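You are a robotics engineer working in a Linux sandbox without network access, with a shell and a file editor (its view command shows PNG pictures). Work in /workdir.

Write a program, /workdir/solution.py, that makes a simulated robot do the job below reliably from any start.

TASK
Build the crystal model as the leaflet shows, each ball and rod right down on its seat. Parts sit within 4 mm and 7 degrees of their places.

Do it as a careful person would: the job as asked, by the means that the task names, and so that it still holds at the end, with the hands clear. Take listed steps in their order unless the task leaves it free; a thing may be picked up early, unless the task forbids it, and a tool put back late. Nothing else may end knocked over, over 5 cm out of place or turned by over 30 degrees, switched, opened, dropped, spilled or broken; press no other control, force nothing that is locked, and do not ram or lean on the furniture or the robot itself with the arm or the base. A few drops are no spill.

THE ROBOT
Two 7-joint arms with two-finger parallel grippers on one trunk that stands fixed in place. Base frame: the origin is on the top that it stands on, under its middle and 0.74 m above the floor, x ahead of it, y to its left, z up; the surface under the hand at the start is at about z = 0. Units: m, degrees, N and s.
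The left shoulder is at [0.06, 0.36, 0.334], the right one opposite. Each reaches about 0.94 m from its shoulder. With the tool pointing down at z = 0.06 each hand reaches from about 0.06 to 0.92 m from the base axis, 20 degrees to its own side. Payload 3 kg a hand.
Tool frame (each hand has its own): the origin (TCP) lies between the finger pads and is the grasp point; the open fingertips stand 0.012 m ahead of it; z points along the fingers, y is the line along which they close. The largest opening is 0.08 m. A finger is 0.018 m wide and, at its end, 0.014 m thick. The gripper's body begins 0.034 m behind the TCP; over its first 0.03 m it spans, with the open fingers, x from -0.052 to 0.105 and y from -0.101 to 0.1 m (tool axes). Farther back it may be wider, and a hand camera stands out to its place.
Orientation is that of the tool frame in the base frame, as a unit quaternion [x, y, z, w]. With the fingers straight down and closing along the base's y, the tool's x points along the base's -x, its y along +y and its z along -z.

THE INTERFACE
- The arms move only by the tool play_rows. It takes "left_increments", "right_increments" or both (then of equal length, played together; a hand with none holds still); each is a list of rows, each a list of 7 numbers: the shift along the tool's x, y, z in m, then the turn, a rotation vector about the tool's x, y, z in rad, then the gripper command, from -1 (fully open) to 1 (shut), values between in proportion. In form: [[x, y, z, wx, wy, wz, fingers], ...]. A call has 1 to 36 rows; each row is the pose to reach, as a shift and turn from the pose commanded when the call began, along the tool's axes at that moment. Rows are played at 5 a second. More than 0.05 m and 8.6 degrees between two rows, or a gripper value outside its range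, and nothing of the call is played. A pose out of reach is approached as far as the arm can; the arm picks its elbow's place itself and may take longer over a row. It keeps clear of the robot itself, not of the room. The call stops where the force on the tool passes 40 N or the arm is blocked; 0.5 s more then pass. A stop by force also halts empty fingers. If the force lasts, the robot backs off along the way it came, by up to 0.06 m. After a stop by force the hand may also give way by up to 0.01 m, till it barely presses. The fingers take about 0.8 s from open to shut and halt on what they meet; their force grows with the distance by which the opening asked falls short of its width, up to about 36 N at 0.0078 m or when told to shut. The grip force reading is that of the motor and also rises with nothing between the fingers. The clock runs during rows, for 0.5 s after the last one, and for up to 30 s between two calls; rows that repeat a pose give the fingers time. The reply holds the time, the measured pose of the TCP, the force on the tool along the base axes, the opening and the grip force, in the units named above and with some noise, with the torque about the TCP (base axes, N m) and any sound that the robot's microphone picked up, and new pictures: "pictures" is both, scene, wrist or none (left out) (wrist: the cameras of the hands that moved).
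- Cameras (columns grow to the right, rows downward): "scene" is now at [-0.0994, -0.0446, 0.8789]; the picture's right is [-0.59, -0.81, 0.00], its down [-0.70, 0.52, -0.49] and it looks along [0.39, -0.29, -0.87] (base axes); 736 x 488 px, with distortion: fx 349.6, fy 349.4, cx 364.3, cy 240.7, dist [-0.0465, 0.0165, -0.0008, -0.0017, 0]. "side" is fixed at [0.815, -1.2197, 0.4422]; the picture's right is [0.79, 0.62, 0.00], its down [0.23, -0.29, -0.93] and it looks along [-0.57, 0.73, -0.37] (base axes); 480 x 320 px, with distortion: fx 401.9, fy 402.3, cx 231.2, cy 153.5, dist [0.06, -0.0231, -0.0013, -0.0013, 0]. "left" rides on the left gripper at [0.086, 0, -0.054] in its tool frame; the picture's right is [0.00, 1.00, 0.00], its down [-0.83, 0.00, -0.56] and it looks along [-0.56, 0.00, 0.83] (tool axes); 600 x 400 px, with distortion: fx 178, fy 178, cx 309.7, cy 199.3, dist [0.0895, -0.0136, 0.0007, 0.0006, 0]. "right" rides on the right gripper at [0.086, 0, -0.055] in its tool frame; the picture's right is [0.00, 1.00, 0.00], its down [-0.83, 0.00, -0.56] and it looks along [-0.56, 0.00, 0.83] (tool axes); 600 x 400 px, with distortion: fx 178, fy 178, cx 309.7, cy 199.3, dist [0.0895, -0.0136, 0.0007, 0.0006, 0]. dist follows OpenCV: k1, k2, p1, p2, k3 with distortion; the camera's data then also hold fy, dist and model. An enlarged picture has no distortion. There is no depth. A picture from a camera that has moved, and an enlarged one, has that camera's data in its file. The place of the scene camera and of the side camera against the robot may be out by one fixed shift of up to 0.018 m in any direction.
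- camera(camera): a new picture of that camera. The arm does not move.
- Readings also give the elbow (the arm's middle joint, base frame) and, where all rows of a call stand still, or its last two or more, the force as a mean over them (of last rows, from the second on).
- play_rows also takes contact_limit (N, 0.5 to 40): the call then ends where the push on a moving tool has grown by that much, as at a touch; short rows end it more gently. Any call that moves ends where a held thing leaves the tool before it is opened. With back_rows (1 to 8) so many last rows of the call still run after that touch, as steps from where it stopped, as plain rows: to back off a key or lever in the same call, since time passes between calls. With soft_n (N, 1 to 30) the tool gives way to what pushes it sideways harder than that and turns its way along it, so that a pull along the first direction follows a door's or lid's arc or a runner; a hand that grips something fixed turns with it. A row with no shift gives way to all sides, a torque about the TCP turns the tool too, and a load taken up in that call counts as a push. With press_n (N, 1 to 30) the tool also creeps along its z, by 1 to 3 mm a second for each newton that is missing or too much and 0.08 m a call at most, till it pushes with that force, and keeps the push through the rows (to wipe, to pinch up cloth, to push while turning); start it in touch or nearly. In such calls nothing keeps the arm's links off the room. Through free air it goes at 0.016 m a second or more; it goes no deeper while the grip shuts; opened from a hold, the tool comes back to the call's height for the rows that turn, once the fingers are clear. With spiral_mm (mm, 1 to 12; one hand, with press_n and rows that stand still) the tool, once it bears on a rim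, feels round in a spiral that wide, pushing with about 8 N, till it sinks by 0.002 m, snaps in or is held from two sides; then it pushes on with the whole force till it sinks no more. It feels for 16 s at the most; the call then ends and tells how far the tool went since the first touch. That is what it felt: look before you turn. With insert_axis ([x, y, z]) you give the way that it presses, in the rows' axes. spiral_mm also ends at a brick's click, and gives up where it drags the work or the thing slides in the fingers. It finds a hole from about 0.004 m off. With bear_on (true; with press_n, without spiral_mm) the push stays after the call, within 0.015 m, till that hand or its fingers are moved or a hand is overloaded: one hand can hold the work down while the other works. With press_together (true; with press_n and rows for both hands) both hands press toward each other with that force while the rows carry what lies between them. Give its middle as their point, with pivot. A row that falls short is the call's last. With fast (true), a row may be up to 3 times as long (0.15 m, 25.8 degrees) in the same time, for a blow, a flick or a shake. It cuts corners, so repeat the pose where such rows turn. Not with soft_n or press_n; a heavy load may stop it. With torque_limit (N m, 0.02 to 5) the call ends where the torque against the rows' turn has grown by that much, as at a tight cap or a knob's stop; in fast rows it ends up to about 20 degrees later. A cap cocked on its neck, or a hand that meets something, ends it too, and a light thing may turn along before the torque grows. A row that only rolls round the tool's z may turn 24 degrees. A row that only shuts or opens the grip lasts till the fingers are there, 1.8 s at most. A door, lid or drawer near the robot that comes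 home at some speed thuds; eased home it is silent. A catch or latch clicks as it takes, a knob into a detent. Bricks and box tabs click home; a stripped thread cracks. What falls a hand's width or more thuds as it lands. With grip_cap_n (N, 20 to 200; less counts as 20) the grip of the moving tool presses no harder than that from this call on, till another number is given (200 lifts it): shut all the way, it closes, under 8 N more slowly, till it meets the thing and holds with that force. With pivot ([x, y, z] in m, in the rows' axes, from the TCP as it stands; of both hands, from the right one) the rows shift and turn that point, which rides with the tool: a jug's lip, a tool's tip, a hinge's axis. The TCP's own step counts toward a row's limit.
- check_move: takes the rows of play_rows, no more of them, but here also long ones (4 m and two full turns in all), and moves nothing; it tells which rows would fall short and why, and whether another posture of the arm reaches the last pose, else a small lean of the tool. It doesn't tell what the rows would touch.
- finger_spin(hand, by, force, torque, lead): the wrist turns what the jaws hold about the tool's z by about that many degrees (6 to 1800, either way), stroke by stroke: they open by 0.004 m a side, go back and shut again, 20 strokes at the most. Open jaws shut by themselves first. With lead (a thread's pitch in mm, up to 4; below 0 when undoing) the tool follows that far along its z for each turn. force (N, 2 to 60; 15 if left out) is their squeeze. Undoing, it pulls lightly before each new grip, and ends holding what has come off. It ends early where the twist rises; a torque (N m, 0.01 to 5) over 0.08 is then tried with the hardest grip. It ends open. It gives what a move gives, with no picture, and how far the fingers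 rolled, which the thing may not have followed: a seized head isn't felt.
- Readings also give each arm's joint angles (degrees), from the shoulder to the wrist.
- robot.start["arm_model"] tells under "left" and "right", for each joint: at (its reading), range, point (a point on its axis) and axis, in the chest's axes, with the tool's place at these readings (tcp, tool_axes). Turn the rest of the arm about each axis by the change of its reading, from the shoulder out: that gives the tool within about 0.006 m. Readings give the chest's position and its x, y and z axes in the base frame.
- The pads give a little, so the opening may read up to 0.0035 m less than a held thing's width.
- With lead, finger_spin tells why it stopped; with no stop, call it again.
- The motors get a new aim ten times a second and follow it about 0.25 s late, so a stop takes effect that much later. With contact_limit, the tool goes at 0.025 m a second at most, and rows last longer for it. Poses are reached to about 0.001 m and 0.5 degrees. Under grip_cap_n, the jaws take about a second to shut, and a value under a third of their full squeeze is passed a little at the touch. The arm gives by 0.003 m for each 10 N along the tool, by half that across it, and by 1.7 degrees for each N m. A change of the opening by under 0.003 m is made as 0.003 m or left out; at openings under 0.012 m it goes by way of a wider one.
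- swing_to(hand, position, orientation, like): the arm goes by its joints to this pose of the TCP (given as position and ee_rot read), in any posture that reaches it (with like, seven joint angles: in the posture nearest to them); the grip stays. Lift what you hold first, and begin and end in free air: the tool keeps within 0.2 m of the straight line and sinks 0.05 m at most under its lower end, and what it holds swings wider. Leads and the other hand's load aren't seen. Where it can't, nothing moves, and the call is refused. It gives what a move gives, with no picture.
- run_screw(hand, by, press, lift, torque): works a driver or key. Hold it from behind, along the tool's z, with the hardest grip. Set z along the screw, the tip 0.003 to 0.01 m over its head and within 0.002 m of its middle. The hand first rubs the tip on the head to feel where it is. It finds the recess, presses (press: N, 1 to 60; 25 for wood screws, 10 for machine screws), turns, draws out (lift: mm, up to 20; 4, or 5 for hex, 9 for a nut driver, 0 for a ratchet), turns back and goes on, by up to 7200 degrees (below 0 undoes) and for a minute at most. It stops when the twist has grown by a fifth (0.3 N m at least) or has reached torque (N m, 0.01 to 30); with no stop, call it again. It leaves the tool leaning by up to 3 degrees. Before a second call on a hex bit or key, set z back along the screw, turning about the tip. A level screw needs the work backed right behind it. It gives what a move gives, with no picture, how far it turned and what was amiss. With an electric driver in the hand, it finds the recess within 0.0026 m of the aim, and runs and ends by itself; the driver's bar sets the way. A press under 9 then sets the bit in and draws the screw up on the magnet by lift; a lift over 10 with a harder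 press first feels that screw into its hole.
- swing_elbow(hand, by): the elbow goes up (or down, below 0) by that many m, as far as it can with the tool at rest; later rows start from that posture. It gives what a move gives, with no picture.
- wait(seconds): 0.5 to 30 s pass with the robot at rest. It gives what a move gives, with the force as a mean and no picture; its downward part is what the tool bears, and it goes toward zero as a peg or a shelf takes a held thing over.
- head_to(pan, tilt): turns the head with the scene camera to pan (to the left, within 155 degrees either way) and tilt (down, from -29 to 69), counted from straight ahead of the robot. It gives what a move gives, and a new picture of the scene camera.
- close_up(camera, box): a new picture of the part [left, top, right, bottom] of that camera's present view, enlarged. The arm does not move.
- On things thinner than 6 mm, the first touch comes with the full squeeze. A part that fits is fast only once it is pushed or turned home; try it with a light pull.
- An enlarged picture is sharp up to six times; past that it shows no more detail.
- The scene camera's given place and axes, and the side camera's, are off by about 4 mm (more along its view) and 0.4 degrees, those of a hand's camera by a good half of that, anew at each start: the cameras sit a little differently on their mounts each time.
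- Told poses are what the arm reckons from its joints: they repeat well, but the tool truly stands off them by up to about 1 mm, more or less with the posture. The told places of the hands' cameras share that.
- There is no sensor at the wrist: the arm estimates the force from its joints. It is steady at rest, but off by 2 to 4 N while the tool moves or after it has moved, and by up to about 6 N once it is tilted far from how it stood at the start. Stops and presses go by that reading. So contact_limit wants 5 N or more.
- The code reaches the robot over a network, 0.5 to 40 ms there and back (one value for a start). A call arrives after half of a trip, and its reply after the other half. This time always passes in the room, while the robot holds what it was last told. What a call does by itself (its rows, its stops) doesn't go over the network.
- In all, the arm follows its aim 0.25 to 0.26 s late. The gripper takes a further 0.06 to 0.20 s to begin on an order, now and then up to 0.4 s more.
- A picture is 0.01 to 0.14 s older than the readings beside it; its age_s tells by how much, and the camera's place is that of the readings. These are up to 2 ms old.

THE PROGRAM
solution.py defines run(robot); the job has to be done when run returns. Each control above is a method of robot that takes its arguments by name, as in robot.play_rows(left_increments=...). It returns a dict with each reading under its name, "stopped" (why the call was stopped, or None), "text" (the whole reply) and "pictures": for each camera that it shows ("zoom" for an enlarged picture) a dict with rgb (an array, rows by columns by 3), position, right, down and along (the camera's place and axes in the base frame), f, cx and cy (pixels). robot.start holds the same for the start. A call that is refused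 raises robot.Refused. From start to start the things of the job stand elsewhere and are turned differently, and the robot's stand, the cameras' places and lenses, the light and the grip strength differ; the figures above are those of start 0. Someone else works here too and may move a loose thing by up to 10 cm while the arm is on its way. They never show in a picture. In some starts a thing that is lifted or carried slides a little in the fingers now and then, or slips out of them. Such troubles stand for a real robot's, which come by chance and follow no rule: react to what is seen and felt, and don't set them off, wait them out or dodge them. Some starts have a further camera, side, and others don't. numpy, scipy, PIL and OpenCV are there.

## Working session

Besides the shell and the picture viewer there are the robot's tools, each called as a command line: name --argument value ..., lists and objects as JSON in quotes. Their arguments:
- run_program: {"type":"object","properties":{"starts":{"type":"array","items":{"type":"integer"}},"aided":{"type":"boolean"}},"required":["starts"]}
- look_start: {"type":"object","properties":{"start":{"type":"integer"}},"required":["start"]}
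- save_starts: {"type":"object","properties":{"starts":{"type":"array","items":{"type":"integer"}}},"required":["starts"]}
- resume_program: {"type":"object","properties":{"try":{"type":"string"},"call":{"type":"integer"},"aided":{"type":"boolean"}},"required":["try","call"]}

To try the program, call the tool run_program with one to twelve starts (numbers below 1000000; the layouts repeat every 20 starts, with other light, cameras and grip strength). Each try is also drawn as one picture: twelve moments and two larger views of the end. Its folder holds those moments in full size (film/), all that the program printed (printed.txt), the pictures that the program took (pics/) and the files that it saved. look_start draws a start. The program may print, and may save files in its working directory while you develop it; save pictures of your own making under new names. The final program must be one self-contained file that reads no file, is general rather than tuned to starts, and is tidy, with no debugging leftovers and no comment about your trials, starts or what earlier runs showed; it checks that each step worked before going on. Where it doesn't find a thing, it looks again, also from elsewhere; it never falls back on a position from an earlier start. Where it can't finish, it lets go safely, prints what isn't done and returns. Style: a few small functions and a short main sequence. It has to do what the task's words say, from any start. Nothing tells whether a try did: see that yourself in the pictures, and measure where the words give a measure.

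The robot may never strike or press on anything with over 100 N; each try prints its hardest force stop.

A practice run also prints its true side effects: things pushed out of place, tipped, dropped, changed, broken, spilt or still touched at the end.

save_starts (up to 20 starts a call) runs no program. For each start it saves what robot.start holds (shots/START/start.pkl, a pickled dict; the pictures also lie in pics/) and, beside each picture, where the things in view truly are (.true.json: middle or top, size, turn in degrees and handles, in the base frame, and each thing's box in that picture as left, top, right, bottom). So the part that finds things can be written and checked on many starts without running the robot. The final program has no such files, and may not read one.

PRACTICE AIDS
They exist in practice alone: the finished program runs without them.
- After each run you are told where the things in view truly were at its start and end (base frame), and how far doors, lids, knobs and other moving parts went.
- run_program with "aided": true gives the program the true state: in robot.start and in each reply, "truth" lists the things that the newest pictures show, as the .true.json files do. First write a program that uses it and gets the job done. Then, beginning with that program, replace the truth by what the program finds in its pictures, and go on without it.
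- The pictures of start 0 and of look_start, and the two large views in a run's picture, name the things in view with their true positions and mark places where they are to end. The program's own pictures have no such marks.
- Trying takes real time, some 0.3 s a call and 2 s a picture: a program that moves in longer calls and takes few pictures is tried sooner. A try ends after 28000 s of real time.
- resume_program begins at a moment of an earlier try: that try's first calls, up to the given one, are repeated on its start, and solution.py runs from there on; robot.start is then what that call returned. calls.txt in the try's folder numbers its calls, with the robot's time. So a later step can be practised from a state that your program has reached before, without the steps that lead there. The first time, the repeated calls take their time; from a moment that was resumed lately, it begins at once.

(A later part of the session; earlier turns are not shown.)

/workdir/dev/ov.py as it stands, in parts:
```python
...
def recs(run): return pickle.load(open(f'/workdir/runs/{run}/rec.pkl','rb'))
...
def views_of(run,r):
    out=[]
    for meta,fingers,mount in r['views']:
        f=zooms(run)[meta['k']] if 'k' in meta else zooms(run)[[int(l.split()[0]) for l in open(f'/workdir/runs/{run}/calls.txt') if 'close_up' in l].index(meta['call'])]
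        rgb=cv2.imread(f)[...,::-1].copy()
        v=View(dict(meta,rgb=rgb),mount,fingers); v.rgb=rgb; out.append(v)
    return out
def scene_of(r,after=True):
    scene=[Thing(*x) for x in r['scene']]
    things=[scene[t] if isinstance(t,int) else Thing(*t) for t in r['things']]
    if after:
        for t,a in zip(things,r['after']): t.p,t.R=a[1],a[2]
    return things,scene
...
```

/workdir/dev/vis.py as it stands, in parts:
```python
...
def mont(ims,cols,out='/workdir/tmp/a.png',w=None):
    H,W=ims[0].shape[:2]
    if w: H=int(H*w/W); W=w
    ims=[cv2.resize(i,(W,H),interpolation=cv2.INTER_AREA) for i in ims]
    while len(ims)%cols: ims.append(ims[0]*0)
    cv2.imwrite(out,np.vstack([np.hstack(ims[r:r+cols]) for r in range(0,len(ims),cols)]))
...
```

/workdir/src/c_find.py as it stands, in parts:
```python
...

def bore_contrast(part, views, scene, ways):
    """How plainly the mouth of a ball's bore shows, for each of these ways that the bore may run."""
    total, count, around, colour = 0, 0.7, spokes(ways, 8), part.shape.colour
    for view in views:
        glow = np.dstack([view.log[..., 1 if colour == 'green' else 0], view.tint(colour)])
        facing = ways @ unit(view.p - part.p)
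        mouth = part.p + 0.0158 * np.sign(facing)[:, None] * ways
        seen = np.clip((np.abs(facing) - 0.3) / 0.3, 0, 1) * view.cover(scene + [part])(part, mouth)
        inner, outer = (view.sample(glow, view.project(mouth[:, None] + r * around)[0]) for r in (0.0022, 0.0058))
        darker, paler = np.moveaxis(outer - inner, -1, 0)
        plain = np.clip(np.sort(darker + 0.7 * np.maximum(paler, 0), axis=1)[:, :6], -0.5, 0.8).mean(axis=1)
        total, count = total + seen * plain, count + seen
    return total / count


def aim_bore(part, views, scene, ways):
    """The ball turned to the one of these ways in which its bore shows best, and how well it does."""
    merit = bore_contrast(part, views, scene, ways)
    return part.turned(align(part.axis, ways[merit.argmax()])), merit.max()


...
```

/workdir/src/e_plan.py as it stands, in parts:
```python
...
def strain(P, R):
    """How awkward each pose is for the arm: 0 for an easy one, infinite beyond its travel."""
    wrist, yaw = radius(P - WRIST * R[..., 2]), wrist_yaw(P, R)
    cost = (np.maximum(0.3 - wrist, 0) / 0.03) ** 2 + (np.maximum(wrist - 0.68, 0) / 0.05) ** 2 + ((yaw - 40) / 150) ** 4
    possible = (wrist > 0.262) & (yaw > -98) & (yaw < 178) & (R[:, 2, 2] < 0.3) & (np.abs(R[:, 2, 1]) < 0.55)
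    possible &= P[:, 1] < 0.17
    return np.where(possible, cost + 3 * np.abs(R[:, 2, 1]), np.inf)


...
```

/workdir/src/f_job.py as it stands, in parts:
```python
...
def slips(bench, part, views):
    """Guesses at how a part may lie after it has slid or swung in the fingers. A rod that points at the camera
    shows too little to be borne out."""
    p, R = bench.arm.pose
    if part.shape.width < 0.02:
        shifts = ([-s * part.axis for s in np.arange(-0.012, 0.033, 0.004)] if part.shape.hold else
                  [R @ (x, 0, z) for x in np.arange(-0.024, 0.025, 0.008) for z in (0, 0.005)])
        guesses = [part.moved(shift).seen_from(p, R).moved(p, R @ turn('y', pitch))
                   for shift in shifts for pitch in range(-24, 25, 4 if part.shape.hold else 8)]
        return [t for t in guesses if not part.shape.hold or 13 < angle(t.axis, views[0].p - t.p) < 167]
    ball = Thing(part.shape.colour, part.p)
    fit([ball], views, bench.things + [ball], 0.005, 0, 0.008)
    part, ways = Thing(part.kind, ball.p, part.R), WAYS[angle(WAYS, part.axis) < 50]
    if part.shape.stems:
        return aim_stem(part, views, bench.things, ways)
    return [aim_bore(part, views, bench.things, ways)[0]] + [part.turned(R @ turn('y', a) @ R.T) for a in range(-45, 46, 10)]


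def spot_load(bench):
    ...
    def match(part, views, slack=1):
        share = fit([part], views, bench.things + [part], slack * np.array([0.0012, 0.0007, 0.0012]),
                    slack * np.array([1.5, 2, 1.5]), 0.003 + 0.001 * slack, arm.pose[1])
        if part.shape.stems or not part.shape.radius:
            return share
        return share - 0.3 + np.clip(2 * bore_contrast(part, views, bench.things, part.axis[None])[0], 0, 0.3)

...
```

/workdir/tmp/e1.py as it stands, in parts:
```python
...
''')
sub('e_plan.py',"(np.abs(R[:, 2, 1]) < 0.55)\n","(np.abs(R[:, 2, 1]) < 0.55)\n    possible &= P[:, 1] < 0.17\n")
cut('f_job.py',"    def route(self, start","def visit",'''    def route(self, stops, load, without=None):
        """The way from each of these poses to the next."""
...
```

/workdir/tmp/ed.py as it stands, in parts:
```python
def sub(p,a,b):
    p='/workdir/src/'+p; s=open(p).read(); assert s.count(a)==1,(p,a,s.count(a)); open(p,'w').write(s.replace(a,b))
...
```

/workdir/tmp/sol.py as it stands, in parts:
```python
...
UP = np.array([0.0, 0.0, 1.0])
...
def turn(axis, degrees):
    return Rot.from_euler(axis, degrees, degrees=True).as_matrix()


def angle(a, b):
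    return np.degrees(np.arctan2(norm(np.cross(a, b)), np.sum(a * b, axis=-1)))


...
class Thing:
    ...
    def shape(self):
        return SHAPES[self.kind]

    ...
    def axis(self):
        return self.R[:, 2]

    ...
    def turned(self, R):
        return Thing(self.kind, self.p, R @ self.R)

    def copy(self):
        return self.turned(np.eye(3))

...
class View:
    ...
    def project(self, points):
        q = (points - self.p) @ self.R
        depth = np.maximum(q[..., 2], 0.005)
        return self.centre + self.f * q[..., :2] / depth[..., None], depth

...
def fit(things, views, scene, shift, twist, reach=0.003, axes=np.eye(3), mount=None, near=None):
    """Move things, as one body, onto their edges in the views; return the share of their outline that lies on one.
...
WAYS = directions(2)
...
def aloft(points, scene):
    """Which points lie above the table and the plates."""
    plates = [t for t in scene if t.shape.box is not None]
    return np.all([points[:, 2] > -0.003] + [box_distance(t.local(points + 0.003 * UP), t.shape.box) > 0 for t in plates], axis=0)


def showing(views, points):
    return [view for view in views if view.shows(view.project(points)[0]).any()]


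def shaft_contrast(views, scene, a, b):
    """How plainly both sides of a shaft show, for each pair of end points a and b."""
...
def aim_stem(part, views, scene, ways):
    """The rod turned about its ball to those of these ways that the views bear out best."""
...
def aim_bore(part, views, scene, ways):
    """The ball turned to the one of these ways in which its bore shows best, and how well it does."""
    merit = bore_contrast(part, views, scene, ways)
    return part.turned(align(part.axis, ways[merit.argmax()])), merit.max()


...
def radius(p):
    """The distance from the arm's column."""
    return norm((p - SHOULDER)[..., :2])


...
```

```bash
cd /workdir; cat > tmp/t46.py <<'E'
import sys; sys.path.insert(0,'/workdir/dev')
from ov import *
run='021_start100'; R=recs(run); r=R[2]; V=views_of(run,r); sc=scene_of(r)[1]; ims=[]
for t in [t for t in sc if t.kind=='red ball']:
    b,pl=aim_bore(t,V,[s for s in sc if s is not t],WAYS[WAYS[:,2]>=0]); print(t.p,round(pl,2),round(angle(b.axis,UP)))
    row=[]
    for v in showing(V,t.p[None]):
        u,w=v.project(t.p)[0].round().astype(int); im=cv2.copyMakeBorder(v.rgb,40,40,40,40,0)[w:w+80,u:u+80,::-1]; row.append(cv2.resize(im,(200,200),interpolation=cv2.INTER_CUBIC))
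    ims+=(row+[row[0]*0]*7)[:7]
mont(ims,7)
E
python3 tmp/t46.py
```

```text
[ 0.3628 -0.7732  0.0232] 0.69 0
[ 0.3052 -0.8247  0.0236] 0.66 2
[ 0.3056 -0.3226  0.1162] 0.17 13
[ 0.2993 -0.1422  0.1144] 0.18 16
[ 0.3031 -0.2632  0.1134] 0.2 5
[ 0.3018 -0.2022  0.1125] 0.22 9
```

View /workdir/tmp/a.png

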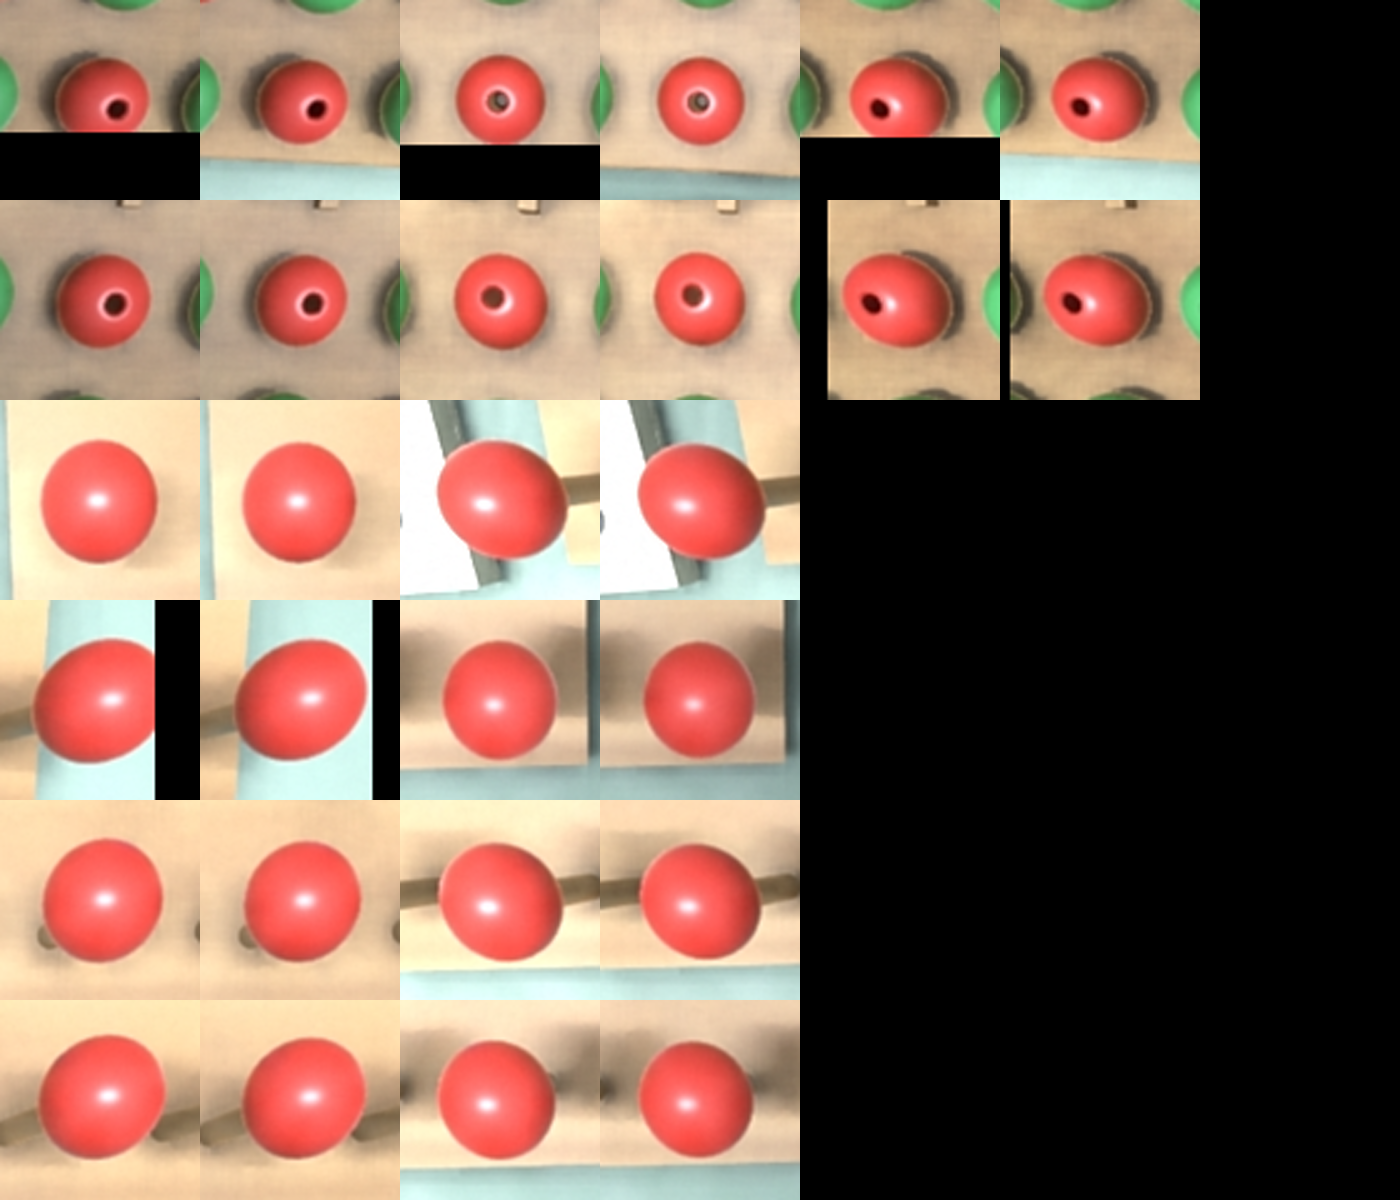

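```bash
cd /workdir; cat > tmp/t47.py <<'E'
import sys; sys.path.insert(0,'/workdir/dev')
from ov import *
for d in sys.argv[1:]:
    run=d.split('/')[-1]
    try: R=recs(run)
    except Exception: continue
    seen=set(); out=[]
    for i,r in enumerate(R):
        if r['who'] not in('stock','second'): continue
        sc=scene_of(r)[1]; todo=[t for t in sc if t.kind in('red ball','stemmed ball') and (r['who']=='stock' or t is sc[-1])]
        todo=[t for t in todo if (r['who'],*np.round(t.p/.02)) not in seen]
        if not todo: continue
        try: V=views_of(run,r)
        except Exception: continue
        for t in todo:
            seen.add((r['who'],*np.round(t.p/.02))); rest=[s for s in sc if s is not t]; b,pl=aim_bore(Thing('red ball',t.p),V,rest,WAYS[WAYS[:,2]>=0])
            stem=''
            if t.kind=='stemmed ball' or pl<0.45 or t.p[2]>.1:
                s=Thing('stemmed ball',t.p); tips=t.p-s.shape.foot*WAYS; ok=(aloft(tips,rest)|(WAYS[:,2]>.9999))&(tips[:,2]<.065)&(WAYS[:,2]>-.3)
                if ok.any(): stem='/%.2f'%shaft_contrast(V,rest+[Thing('red',t.p)],t.p-.089*WAYS[ok],t.p-.018*WAYS[ok]).max()
            out.append(f"{t.kind[0]}{'2'*(r['who']=='second')} z{t.p[2]*1e3:.0f}"+(f't{angle(t.axis,UP):.0f}' if angle(t.axis,UP)>3 else '')+f' {pl:.2f}{stem}')
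    print(run[:3],run[9:],' | '.join(out[:12]),flush=True)
E
python3 tmp/t47.py runs/021_* runs/018_* runs/017_* > tmp/o1.txt & python3 tmp/t47.py runs/020_* > tmp/o2.txt; wait; cat tmp/o1.txt tmp/o2.txt | cut -c1-260
```

```text
021 100 r z23 0.69 | r z24 0.66 | r z116t15 0.17/0.69 | r z114t17 0.18/0.58 | r z113 0.20/0.57 | r z113 0.22/0.45 | s2 z113 0.13/0.24
021 101 s z116 0.10/0.71 | r z24 0.71 | r z24 0.71 | s z114 0.10/0.44 | s z116 0.09/0.60 | s z20t73 0.03/0.61 | s2 z17t79 0.08/0.62
021 102 s z115 0.08/0.63 | s z116 0.07/0.66 | r z25 0.62 | s z114 0.07/0.26 | s z114 0.08/0.51 | r z26 0.59
021 103 r z22 0.53 | s z115 0.05/0.63 | r z23 0.54 | s z114 0.07/0.54 | s z114 0.07/0.35 | s z113 0.08/0.26
021 104 s z115 0.06/0.65 | r z24 0.62 | r z24 0.65 | s z114 0.08/0.30 | s z113 0.07/0.49 | s z115 0.07/0.21 | r z24 0.64
021 105 s z115 0.09/0.66 | r z26 0.60 | r z25 0.59 | s z117 0.07/0.33 | s z115 0.09/0.53 | s z116 0.07/0.32
021 106 r z25 0.71 | s z116 0.07/0.65 | r z25 0.59 | s z115 0.08/0.36 | s z116 0.06/0.36 | s z114 0.07/0.50
021 107 r z25 0.65 | r z25 0.65 | s z115 0.04/0.65 | s z115 0.06/0.66 | s z115 0.06/0.49 | s z114 0.07/0.48
018 0 r z26 0.71 | r z26 0.72 | s z119 0.10/0.51 | s z119 0.09/0.66 | s z117 0.11/0.54 | s z118 0.09/0.47 | r z42 0.68 | r z30 0.56 | s2 z117 0.09/0.45 | s z113 0.10/0.32 | r z30 0.52 | s z112 0.10/0.49
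018 1 r z24 0.70 | r z24 0.67 | s z115 0.09/0.65 | s z113 0.09/0.43 | s z115 0.09/0.61 | s z14t79 0.03/0.59 | s2 z16t91 0.06/0.32
018 11 s z113 0.07/0.66 | s z114 0.06/0.65 | r z23 0.63 | r z23 0.59 | s z112 0.09/0.44 | s z113 0.08/0.46 | s z109 0.10/0.36 | s z109 0.11/0.59 | r z179 0.65 | r z39 0.06/0.21 | s z109 0.05/0.51 | s z109 0.08/0.31
018 15 r z23 0.68 | s z115 0.06/0.65 | r z23 0.56 | s z107t8 0.03/0.63 | s z112 0.08/0.51 | s z113 0.07/0.32 | s2 z102 0.07/0.48 | s z111 0.09/0.59 | r z40 0.11/0.23 | s z111 0.09/0.42 | s z111 0.10/0.62 | r z180 0.68
018 19 s z115 0.10/0.69 | r z24 0.71 | s z114 0.09/0.54 | s z113 0.10/0.60 | s z113 0.10/0.28 | r z24 0.64
018 7 r z24 0.61 | s z115 0.08/0.67 | s z115 0.09/0.66 | r z24 0.62 | s z113 0.10/0.42 | s z112 0.08/0.47 | s z110 0.11/0.46 | s z110 0.10/0.51 | s z110 0.08/0.63 | r z39 0.07/0.18 | s z110 0.08/0.59 | s z110 0.10/0.50
017 0 r z20 0.72 | r z20 0.72 | s z115 0.10/0.63 | s z115 0.09/0.58 | s z116 0.08/0.43 | r z38 0.06/0.12 | s z108 0.10/0.27 | s z108 0.11/0.42 | s z108 0.09/0.39 | s z114 0.11/0.35 | s z109 0.11/0.30 | r z179 0.65
017 1 r z23 0.71 | s z115 0.08/0.65 | s z114 0.09/0.27 | s z115 0.08/0.58 | r z23 0.68 | s z16t79 0.12/0.62 | s2 z14t81 0.12/0.61 | r z23 0.65 | r z40 0.65 | r z24 0.70 | r z25 0.65
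017 11 r z24 0.65 | s z115 0.05/0.66 | r z23 0.64 | s z114 0.07/0.67 | s z114 0.08/0.37 | s z114 0.07/0.43 | r z39 0.68 | s z110 0.11/0.38 | s z110 0.11/0.29 | s z110 0.10/0.49 | s z110 0.10/0.59 | r z179 0.65
017 12 r z23 0.68 | s z115 0.07/0.66 | s z41t74 0.09/0.48 | r z23 0.64 | s z114 0.06/0.47 | s z115 0.07/0.40 | s2 z43t67 0.09/0.63 | r z40 0.07/0.25 | s z110 0.04/0.62 | s z110 0.10/0.66 | s z110 0.09/0.47 | s z110 0.14/0.45
017 2 s z114 0.09/0.62 | s z114 0.08/0.32 | s z116 0.06/0.47 | r z24 0.65 | s z117 0.07/0.65 | r z25 0.65 | r z40 0.05/0.20 | s z110 0.09/0.39 | s z110 0.10/0.58 | s z110 0.10/0.35 | s z110 0.09/0.44 | r z180 0.59
017 3 s z116 0.06/0.62 | r z24 0.64 | s z116 0.06/0.47 | s z116 0.07/0.39 | r z24 0.57 | s z116 0.05/0.56 | r z40 0.06/0.14 | s z110 0.07/0.41 | s z110 0.10/0.65 | s z110 0.07/0.38 | s z110 0.04/0.56 | r z180 0.65
017 7 r z25 0.60 | s z115 0.07/0.66 | r z25 0.59 | s z114 0.09/0.41 | s z113 0.10/0.42 | s z114 0.08/0.67
017 9 s z103 0.08/0.54 | r z24 0.67 | s z116 0.07/0.46 | s z115 0.08/0.29 | r z24 0.62 | s z115 0.03/0.56 | r z40 0.07/0.12 | s z110 0.10/0.47 | s z110 0.11/0.39 | s z115 0.11/0.56 | s z110 0.11/0.37 | s z111 0.03/0.43
020 19 s z115 0.10/0.70 | r z25 0.71 | s z112 0.11/0.51 | s z114 0.09/0.60 | s z114 0.10/0.38 | r z24 0.64 | s z110 0.11/0.62 | s z110 0.08/0.60 | s z110 0.07/0.60 | r z39 0.07/0.16 | s z110 0.09/0.31 | r z179 0.68
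020 20 s z117 0.09/0.68 | r z24 0.72 | r z25 0.72 | s z116 0.10/0.50 | s z116 0.10/0.55 | s z114 0.10/0.47 | r z180 0.65 | s z110 0.10/0.28 | r z40 0.08/0.15 | s z110 0.07/0.49 | s z110 0.09/0.39 | s z110 0.05/0.41
020 21 s z113 0.10/0.66 | r z23 0.65 | r z23 0.67 | s z112 0.09/0.38 | s z115 0.08/0.61 | s z12t81 0.03/0.61 | s z110 0.11/0.62 | s z110 0.07/0.59 | s z110 0.09/0.29 | s z110 0.08/0.59 | r z39 0.08/0.29 | r z179 0.68
020 24 s z115 0.07/0.65 | r z29 0.46 | r z23 0.63 | s z113 0.08/0.41 | s z112 0.07/0.53 | s z115 0.07/0.36 | s z110 0.04/0.40 | s z110 0.08/0.50 | s z110 0.09/0.44 | r z180 0.62 | s z110 0.09/0.25 | r z40 0.10/0.16
020 25 s z115 0.07/0.64 | r z23 0.61 | r z23 0.60 | s z114 0.08/0.39 | s z113 0.07/0.50 | s z117 0.07/0.29 | r z24 0.72 | s z110 0.10/0.31 | r z40 0.07/0.22 | s z110 0.10/0.62 | s z110 0.10/0.65 | s z110 0.08/0.42
020 28 s z115 0.06/0.65 | s z115 0.05/0.66 | r z25 0.62 | r z26 0.64 | s z114 0.08/0.42 | s z114 0.07/0.54 | r z41 0.08/0.07 | s z111 0.11/0.66 | s z115 0.08/0.29 | s z111 0.08/0.62 | s z111 0.10/0.52 | s z111 0.09/0.62
020 30 s z114 0.06/0.66 | s z114 0.05/0.68 | r z23 0.65 | r z24 0.59 | s z113 0.08/0.44 | s z113 0.07/0.57 | s z110 0.10/0.59 | r z39 0.05/0.22 | s z110 0.07/0.51 | s z110 0.05/0.28 | s z110 0.07/0.39 | r z179 0.59
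020 33 r z24 0.71 | s z115 0.05/0.66 | r z24 0.64 | s z114 0.07/0.33 | s z114 0.07/0.56 | s z115 0.07/0.37 | s z111 0.08/0.56 | r z41 0.06/0.16 | s z111 0.10/0.61 | s z111 0.09/0.61 | s z111 0.11/0.42 | r z181 0.68
020 34 s z115 0.07/0.66 | s z116 0.07/0.65 | r z25 0.65 | r z25 0.59 | s z113 0.07/0.35 | s z112 0.08/0.51 | r z180 0.59 | s z110 0.08/0.32 | s z110 0.06/0.45 | s z110 0.08/0.51 | s z110 0.12/0.51 | r z40 0.04/0.21
020 36 s z116 0.06/0.63 | r z24 0.59 | r z24 0.59 | s z113 0.07/0.44 | s z114 0.08/0.54 | s z19t83 0.09/0.61 | s z110 0.04/0.44 | r z180 0.59 | s z110 0.08/0.47 | s z110 0.11/0.42 | r z40 0.06/0.15 | s z110 0.10/0.46
020 37 s z117 0.06/0.57 | s z113 0.08/0.48 | r z23 0.64 | s z116 0.06/0.25 | r z23 0.63 | s z113 0.08/0.40 | s z110 0.10/0.60 | r z40 0.08/0.16 | s z110 0.10/0.48 | s z110 0.10/0.48 | s z110 0.06/0.62
020 38 s z115 0.05/0.68 | s z115 0.06/0.67 | r z24 0.65 | r z24 0.65 | s z114 0.08/0.47 | s z115 0.06/0.51 | r z40 0.71 | s z110 0.06/0.49 | r z180 0.59 | s z110 0.10/0.44 | s z110 0.06/0.42 | s z110 0.09/0.35
```

```bash
cd /workdir; cat > tmp/t48.py <<'E'
import sys; sys.path.insert(0,'/workdir/dev')
from ov import *
def stem(ball,views,scene):
    upright=Thing('stemmed ball',ball.p); tips = ball.p - upright.shape.foot * WAYS
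    resting = aloft(tips, scene) & (tips[:, 2] < 0.065) & (WAYS[:, 2] > -0.3)
    guesses = aim_stem(upright, views, scene, WAYS[resting]) if resting.any() else []
    shares = {guess: fit([guess], views, scene + [guess], 0.002, 4) for guess in guesses}
    if tips[0, 2] > -0.004: shares[upright] = fit([upright], views, scene + [upright], 0.002, 0) + 0.08
    return max(shares.values(),default=0)
for d in sys.argv[1:]:
    run=d.split('/')[-1]
    try: R=recs(run)
    except Exception: continue
    seen=set(); out={'r':[],'s':[]}
    for i,r in enumerate(R):
        if r['who'] not in('stock','second'): continue
        sc=scene_of(r)[1]; todo=[t for t in sc if t.kind in('red ball','stemmed ball') and (r['who']=='stock' or t is sc[-1]) and not .105<t.p[2]<.1115 and t.p[2]<.13]
        todo=[t for t in todo if (r['who'],*np.round(t.p/.02)) not in seen]
        if not todo: continue
        try: V=views_of(run,r)
        except Exception: continue
        for t in todo:
            seen.add((r['who'],*np.round(t.p/.02))); rest=[s for s in sc if s is not t]
            out[t.kind[0]].append(('L' if angle(t.axis,UP)>30 else '')+('2:'*(r['who']=='second'))+f'{stem(t,V,rest):.2f}')
    print(run[:3],run[9:],'r',*out['r'][:6],'| s',*out['s'][:8],flush=True)
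E
python3 tmp/t48.py runs/021_* runs/018_start{0,1,15} runs/017_start{1,12} > tmp/o1.txt & python3 tmp/t48.py runs/020_start{21,24,28,30,33,34,36,38} > tmp/o2.txt; wait; cat tmp/o1.txt tmp/o2.txt | cut -c1-260
```

```text
021 100 r 0.45 0.60 0.91 0.92 0.94 0.77 | s 2:0.75
021 101 r 0.41 0.57 | s 0.92 0.86 0.82 L0.65 L2:0.58
021 102 r 0.34 0.57 | s 0.90 0.74 0.66 0.68
021 103 r 0.48 0.31 | s 0.65 0.63 0.63 0.74
021 104 r 0.51 0.57 0.59 | s 0.83 0.74 0.85 0.75
021 105 r 0.31 0.50 | s 0.80 0.66 0.65 0.70
021 106 r 0.60 0.47 | s 0.85 0.78 0.77 0.87
021 107 r 0.56 0.38 | s 0.90 0.90 0.75 0.87
018 0 r 0.53 0.61 0.32 0.29 0.45 | s 0.90 0.91 0.98 0.88 2:0.79 0.66 0.65 0.52
018 1 r 0.55 0.46 | s 0.85 0.69 0.80 L0.68 L2:0.41
018 15 r 0.54 0.31 0.44 | s 0.70 0.62 0.65 2:0.75 0.65
017 1 r 0.59 0.44 0.36 0.37 0.44 0.39 | s 0.82 0.60 0.83 L0.70 L2:0.48
017 12 r 0.66 0.45 0.46 | s 0.90 L0.74 0.87 0.79 L2:0.81
020 21 r 0.39 0.56 0.37 | s 0.81 0.70 0.80 L0.68
020 24 r 0.35 0.53 0.43 | s 0.79 0.75 0.82 0.75
020 28 r 0.31 0.57 0.41 | s 0.86 0.78 0.78 0.79 0.57
020 30 r 0.44 0.57 0.52 | s 0.91 0.86 0.85 0.83
020 33 r 0.60 0.42 0.40 | s 0.82 0.84 0.81 0.78
020 34 r 0.48 0.58 0.52 | s 0.92 0.88 0.90 0.93
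020 36 r 0.37 0.54 0.36 | s 0.76 0.86 0.74 L0.59
020 38 r 0.42 0.59 0.38 | s 0.86 0.96 0.86 0.82
```

```bash
cd /workdir/tmp; python3 - <<'E'
from ed import *
sub('c_find.py','''def bore_contrast(part, views, scene, ways):
    """How plainly the mouth of a ball's bore shows, for each of these ways that the bore may run."""''','''def bore_contrast(part, views, scene, ways, held):
    """How plainly the mouth of a ball's bore shows, for each of these ways that the bore may run.
    It is dark, unless the ball is held up and something pale shows through."""''')
sub('c_find.py','darker + 0.7 * np.maximum(paler, 0)','darker + 0.7 * held * np.maximum(paler, 0)')
sub('c_find.py','def aim_bore(part, views, scene, ways):','def aim_bore(part, views, scene, ways, held=False):')
sub('c_find.py','merit = bore_contrast(part, views, scene, ways)','merit = bore_contrast(part, views, scene, ways, held)')
sub('f_job.py','''    return [aim_bore(part, views, bench.things, ways)[0]] + [part.turned(R @ turn('y', a) @ R.T) for a in range(-45, 46, 10)]''','''    swung = [part.turned(R @ turn('y', pitch) @ R.T) for pitch in range(-45, 46, 10)]
    return [aim_bore(part, views, bench.things, ways, held=True)[0]] + swung''')
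sub('f_job.py','''        return share - 0.3 + np.clip(2 * bore_contrast(part, views, bench.things, part.axis[None])[0], 0, 0.3)''','''        plain, = bore_contrast(part, views, bench.things, part.axis[None], held=True)
        return share - 0.3 + np.clip(2 * plain, 0, 0.3)''')
sub('e_plan.py','''    possible = (wrist > 0.262)''','''    cost += (np.maximum(0.135 - radius(P + R @ [0.11, 0, -0.06]), 0) / 0.015) ** 2      # the camera nears the column
    possible = (wrist > 0.262)''')
E
cd ..; python3 tmp/t47.py runs/021_start10{0,1,2,3} runs/018_start0 runs/017_start1 runs/020_start24 | sed 's#/0\.[0-9]*##g' | cut -c1-200; cat > tmp/t49.py <<'E'
import sys; sys.path.insert(0,'/workdir/dev')
from ov import *
ims=[]
for k in range(101,108):
    run=f'021_start{k}'
    for i,r in enumerate(recs(run)):
        if r['who']=='near':
            V=views_of(run,r); t=r['truth']; print(k,i,len(V),t['centre'],t['tilt'],t['yaw'],t['size'])
            if V: im=V[len(V)//2].rgb[...,::-1].copy(); cv2.putText(im,f'{k}:{i}',(8,40),0,1.4,(0,0,255),3); ims.append(im)
mont(ims,5,w=340)
E
python3 tmp/t49.py
```

```text
021 100 r z23 0.66 | r z24 0.66 | r z116t15 0.00 | r z114t17 0.00 | r z113 0.02 | r z113 0.03 | s2 z113 0.02
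021 101 s z116 0.03 | r z24 0.69 | r z24 0.71 | s z114 0.02 | s z116 0.01 | s z20t73 0.01 | s2 z17t79 0.00
021 102 s z115 0.03 | s z116 0.05 | r z25 0.62 | s z114 0.03 | s z114 0.03 | r z26 0.59
021 103 r z22 0.52 | s z115 0.03 | r z23 0.51 | s z114 0.04 | s z114 0.04 | s z113 0.03
018 0 r z26 0.71 | r z26 0.71 | s z119 0.01 | s z119 0.00 | s z117 0.04 | s z118 0.04 | r z42 0.67 | r z30 0.54 | s2 z117 0.02 | s z113 0.05 | r z30 0.49 | s z112 0.08
017 1 r z23 0.71 | s z115 0.05 | s z114 0.02 | s z115 0.01 | r z23 0.65 | s z16t79 0.00 | s2 z14t81 0.00 | r z23 0.65 | r z40 0.55 | r z24 0.70 | r z25 0.65
020 24 s z115 0.03 | r z29 0.44 | r z23 0.62 | s z113 0.03 | s z112 0.03 | s z115 0.02 | s z110 0.04 | s z110 0.07 | s z110 0.04 | r z180 0.62 | s z110 0.02 | r z40 0.06
101 11 3 [0.329, -0.518, 0.026] 90 85.0 [0.01, 0.01, 0.135]
101 12 3 [0.18, -0.601, 0.01] 95 -145.0 [0.01, 0.01, 0.135]
102 10 3 [0.26, -0.365, 0.075] 7 91.0 [0.01, 0.01, 0.135]
102 11 3 [0.297, -0.558, 0.026] 90 75.0 [0.01, 0.01, 0.135]
103 10 3 [0.218, -0.621, 0.005] 90 87.0 [0.01, 0.01, 0.135]
103 11 3 [0.236, -0.431, 0.026] 90 86.0 [0.01, 0.01, 0.135]
104 10 3 [0.345, -0.473, 0.026] 90 67.0 [0.01, 0.01, 0.135]
104 11 3 [0.267, -0.655, 0.018] 84 -154.0 [0.01, 0.01, 0.135]
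105 10 3 [0.274, -0.559, 0.026] 90 -106.0 [0.01, 0.01, 0.135]
105 11 3 [0.227, -0.627, 0.005] 90 83.0 [0.01, 0.01, 0.135]
106 10 3 [0.321, -0.477, 0.032] 97 -111.0 [0.01, 0.01, 0.135]
106 11 3 [0.237, -0.614, 0.009] 95 60.0 [0.01, 0.01, 0.135]
107 10 3 [0.203, -0.535, 0.022] 106 -79.0 [0.01, 0.01, 0.135]
```

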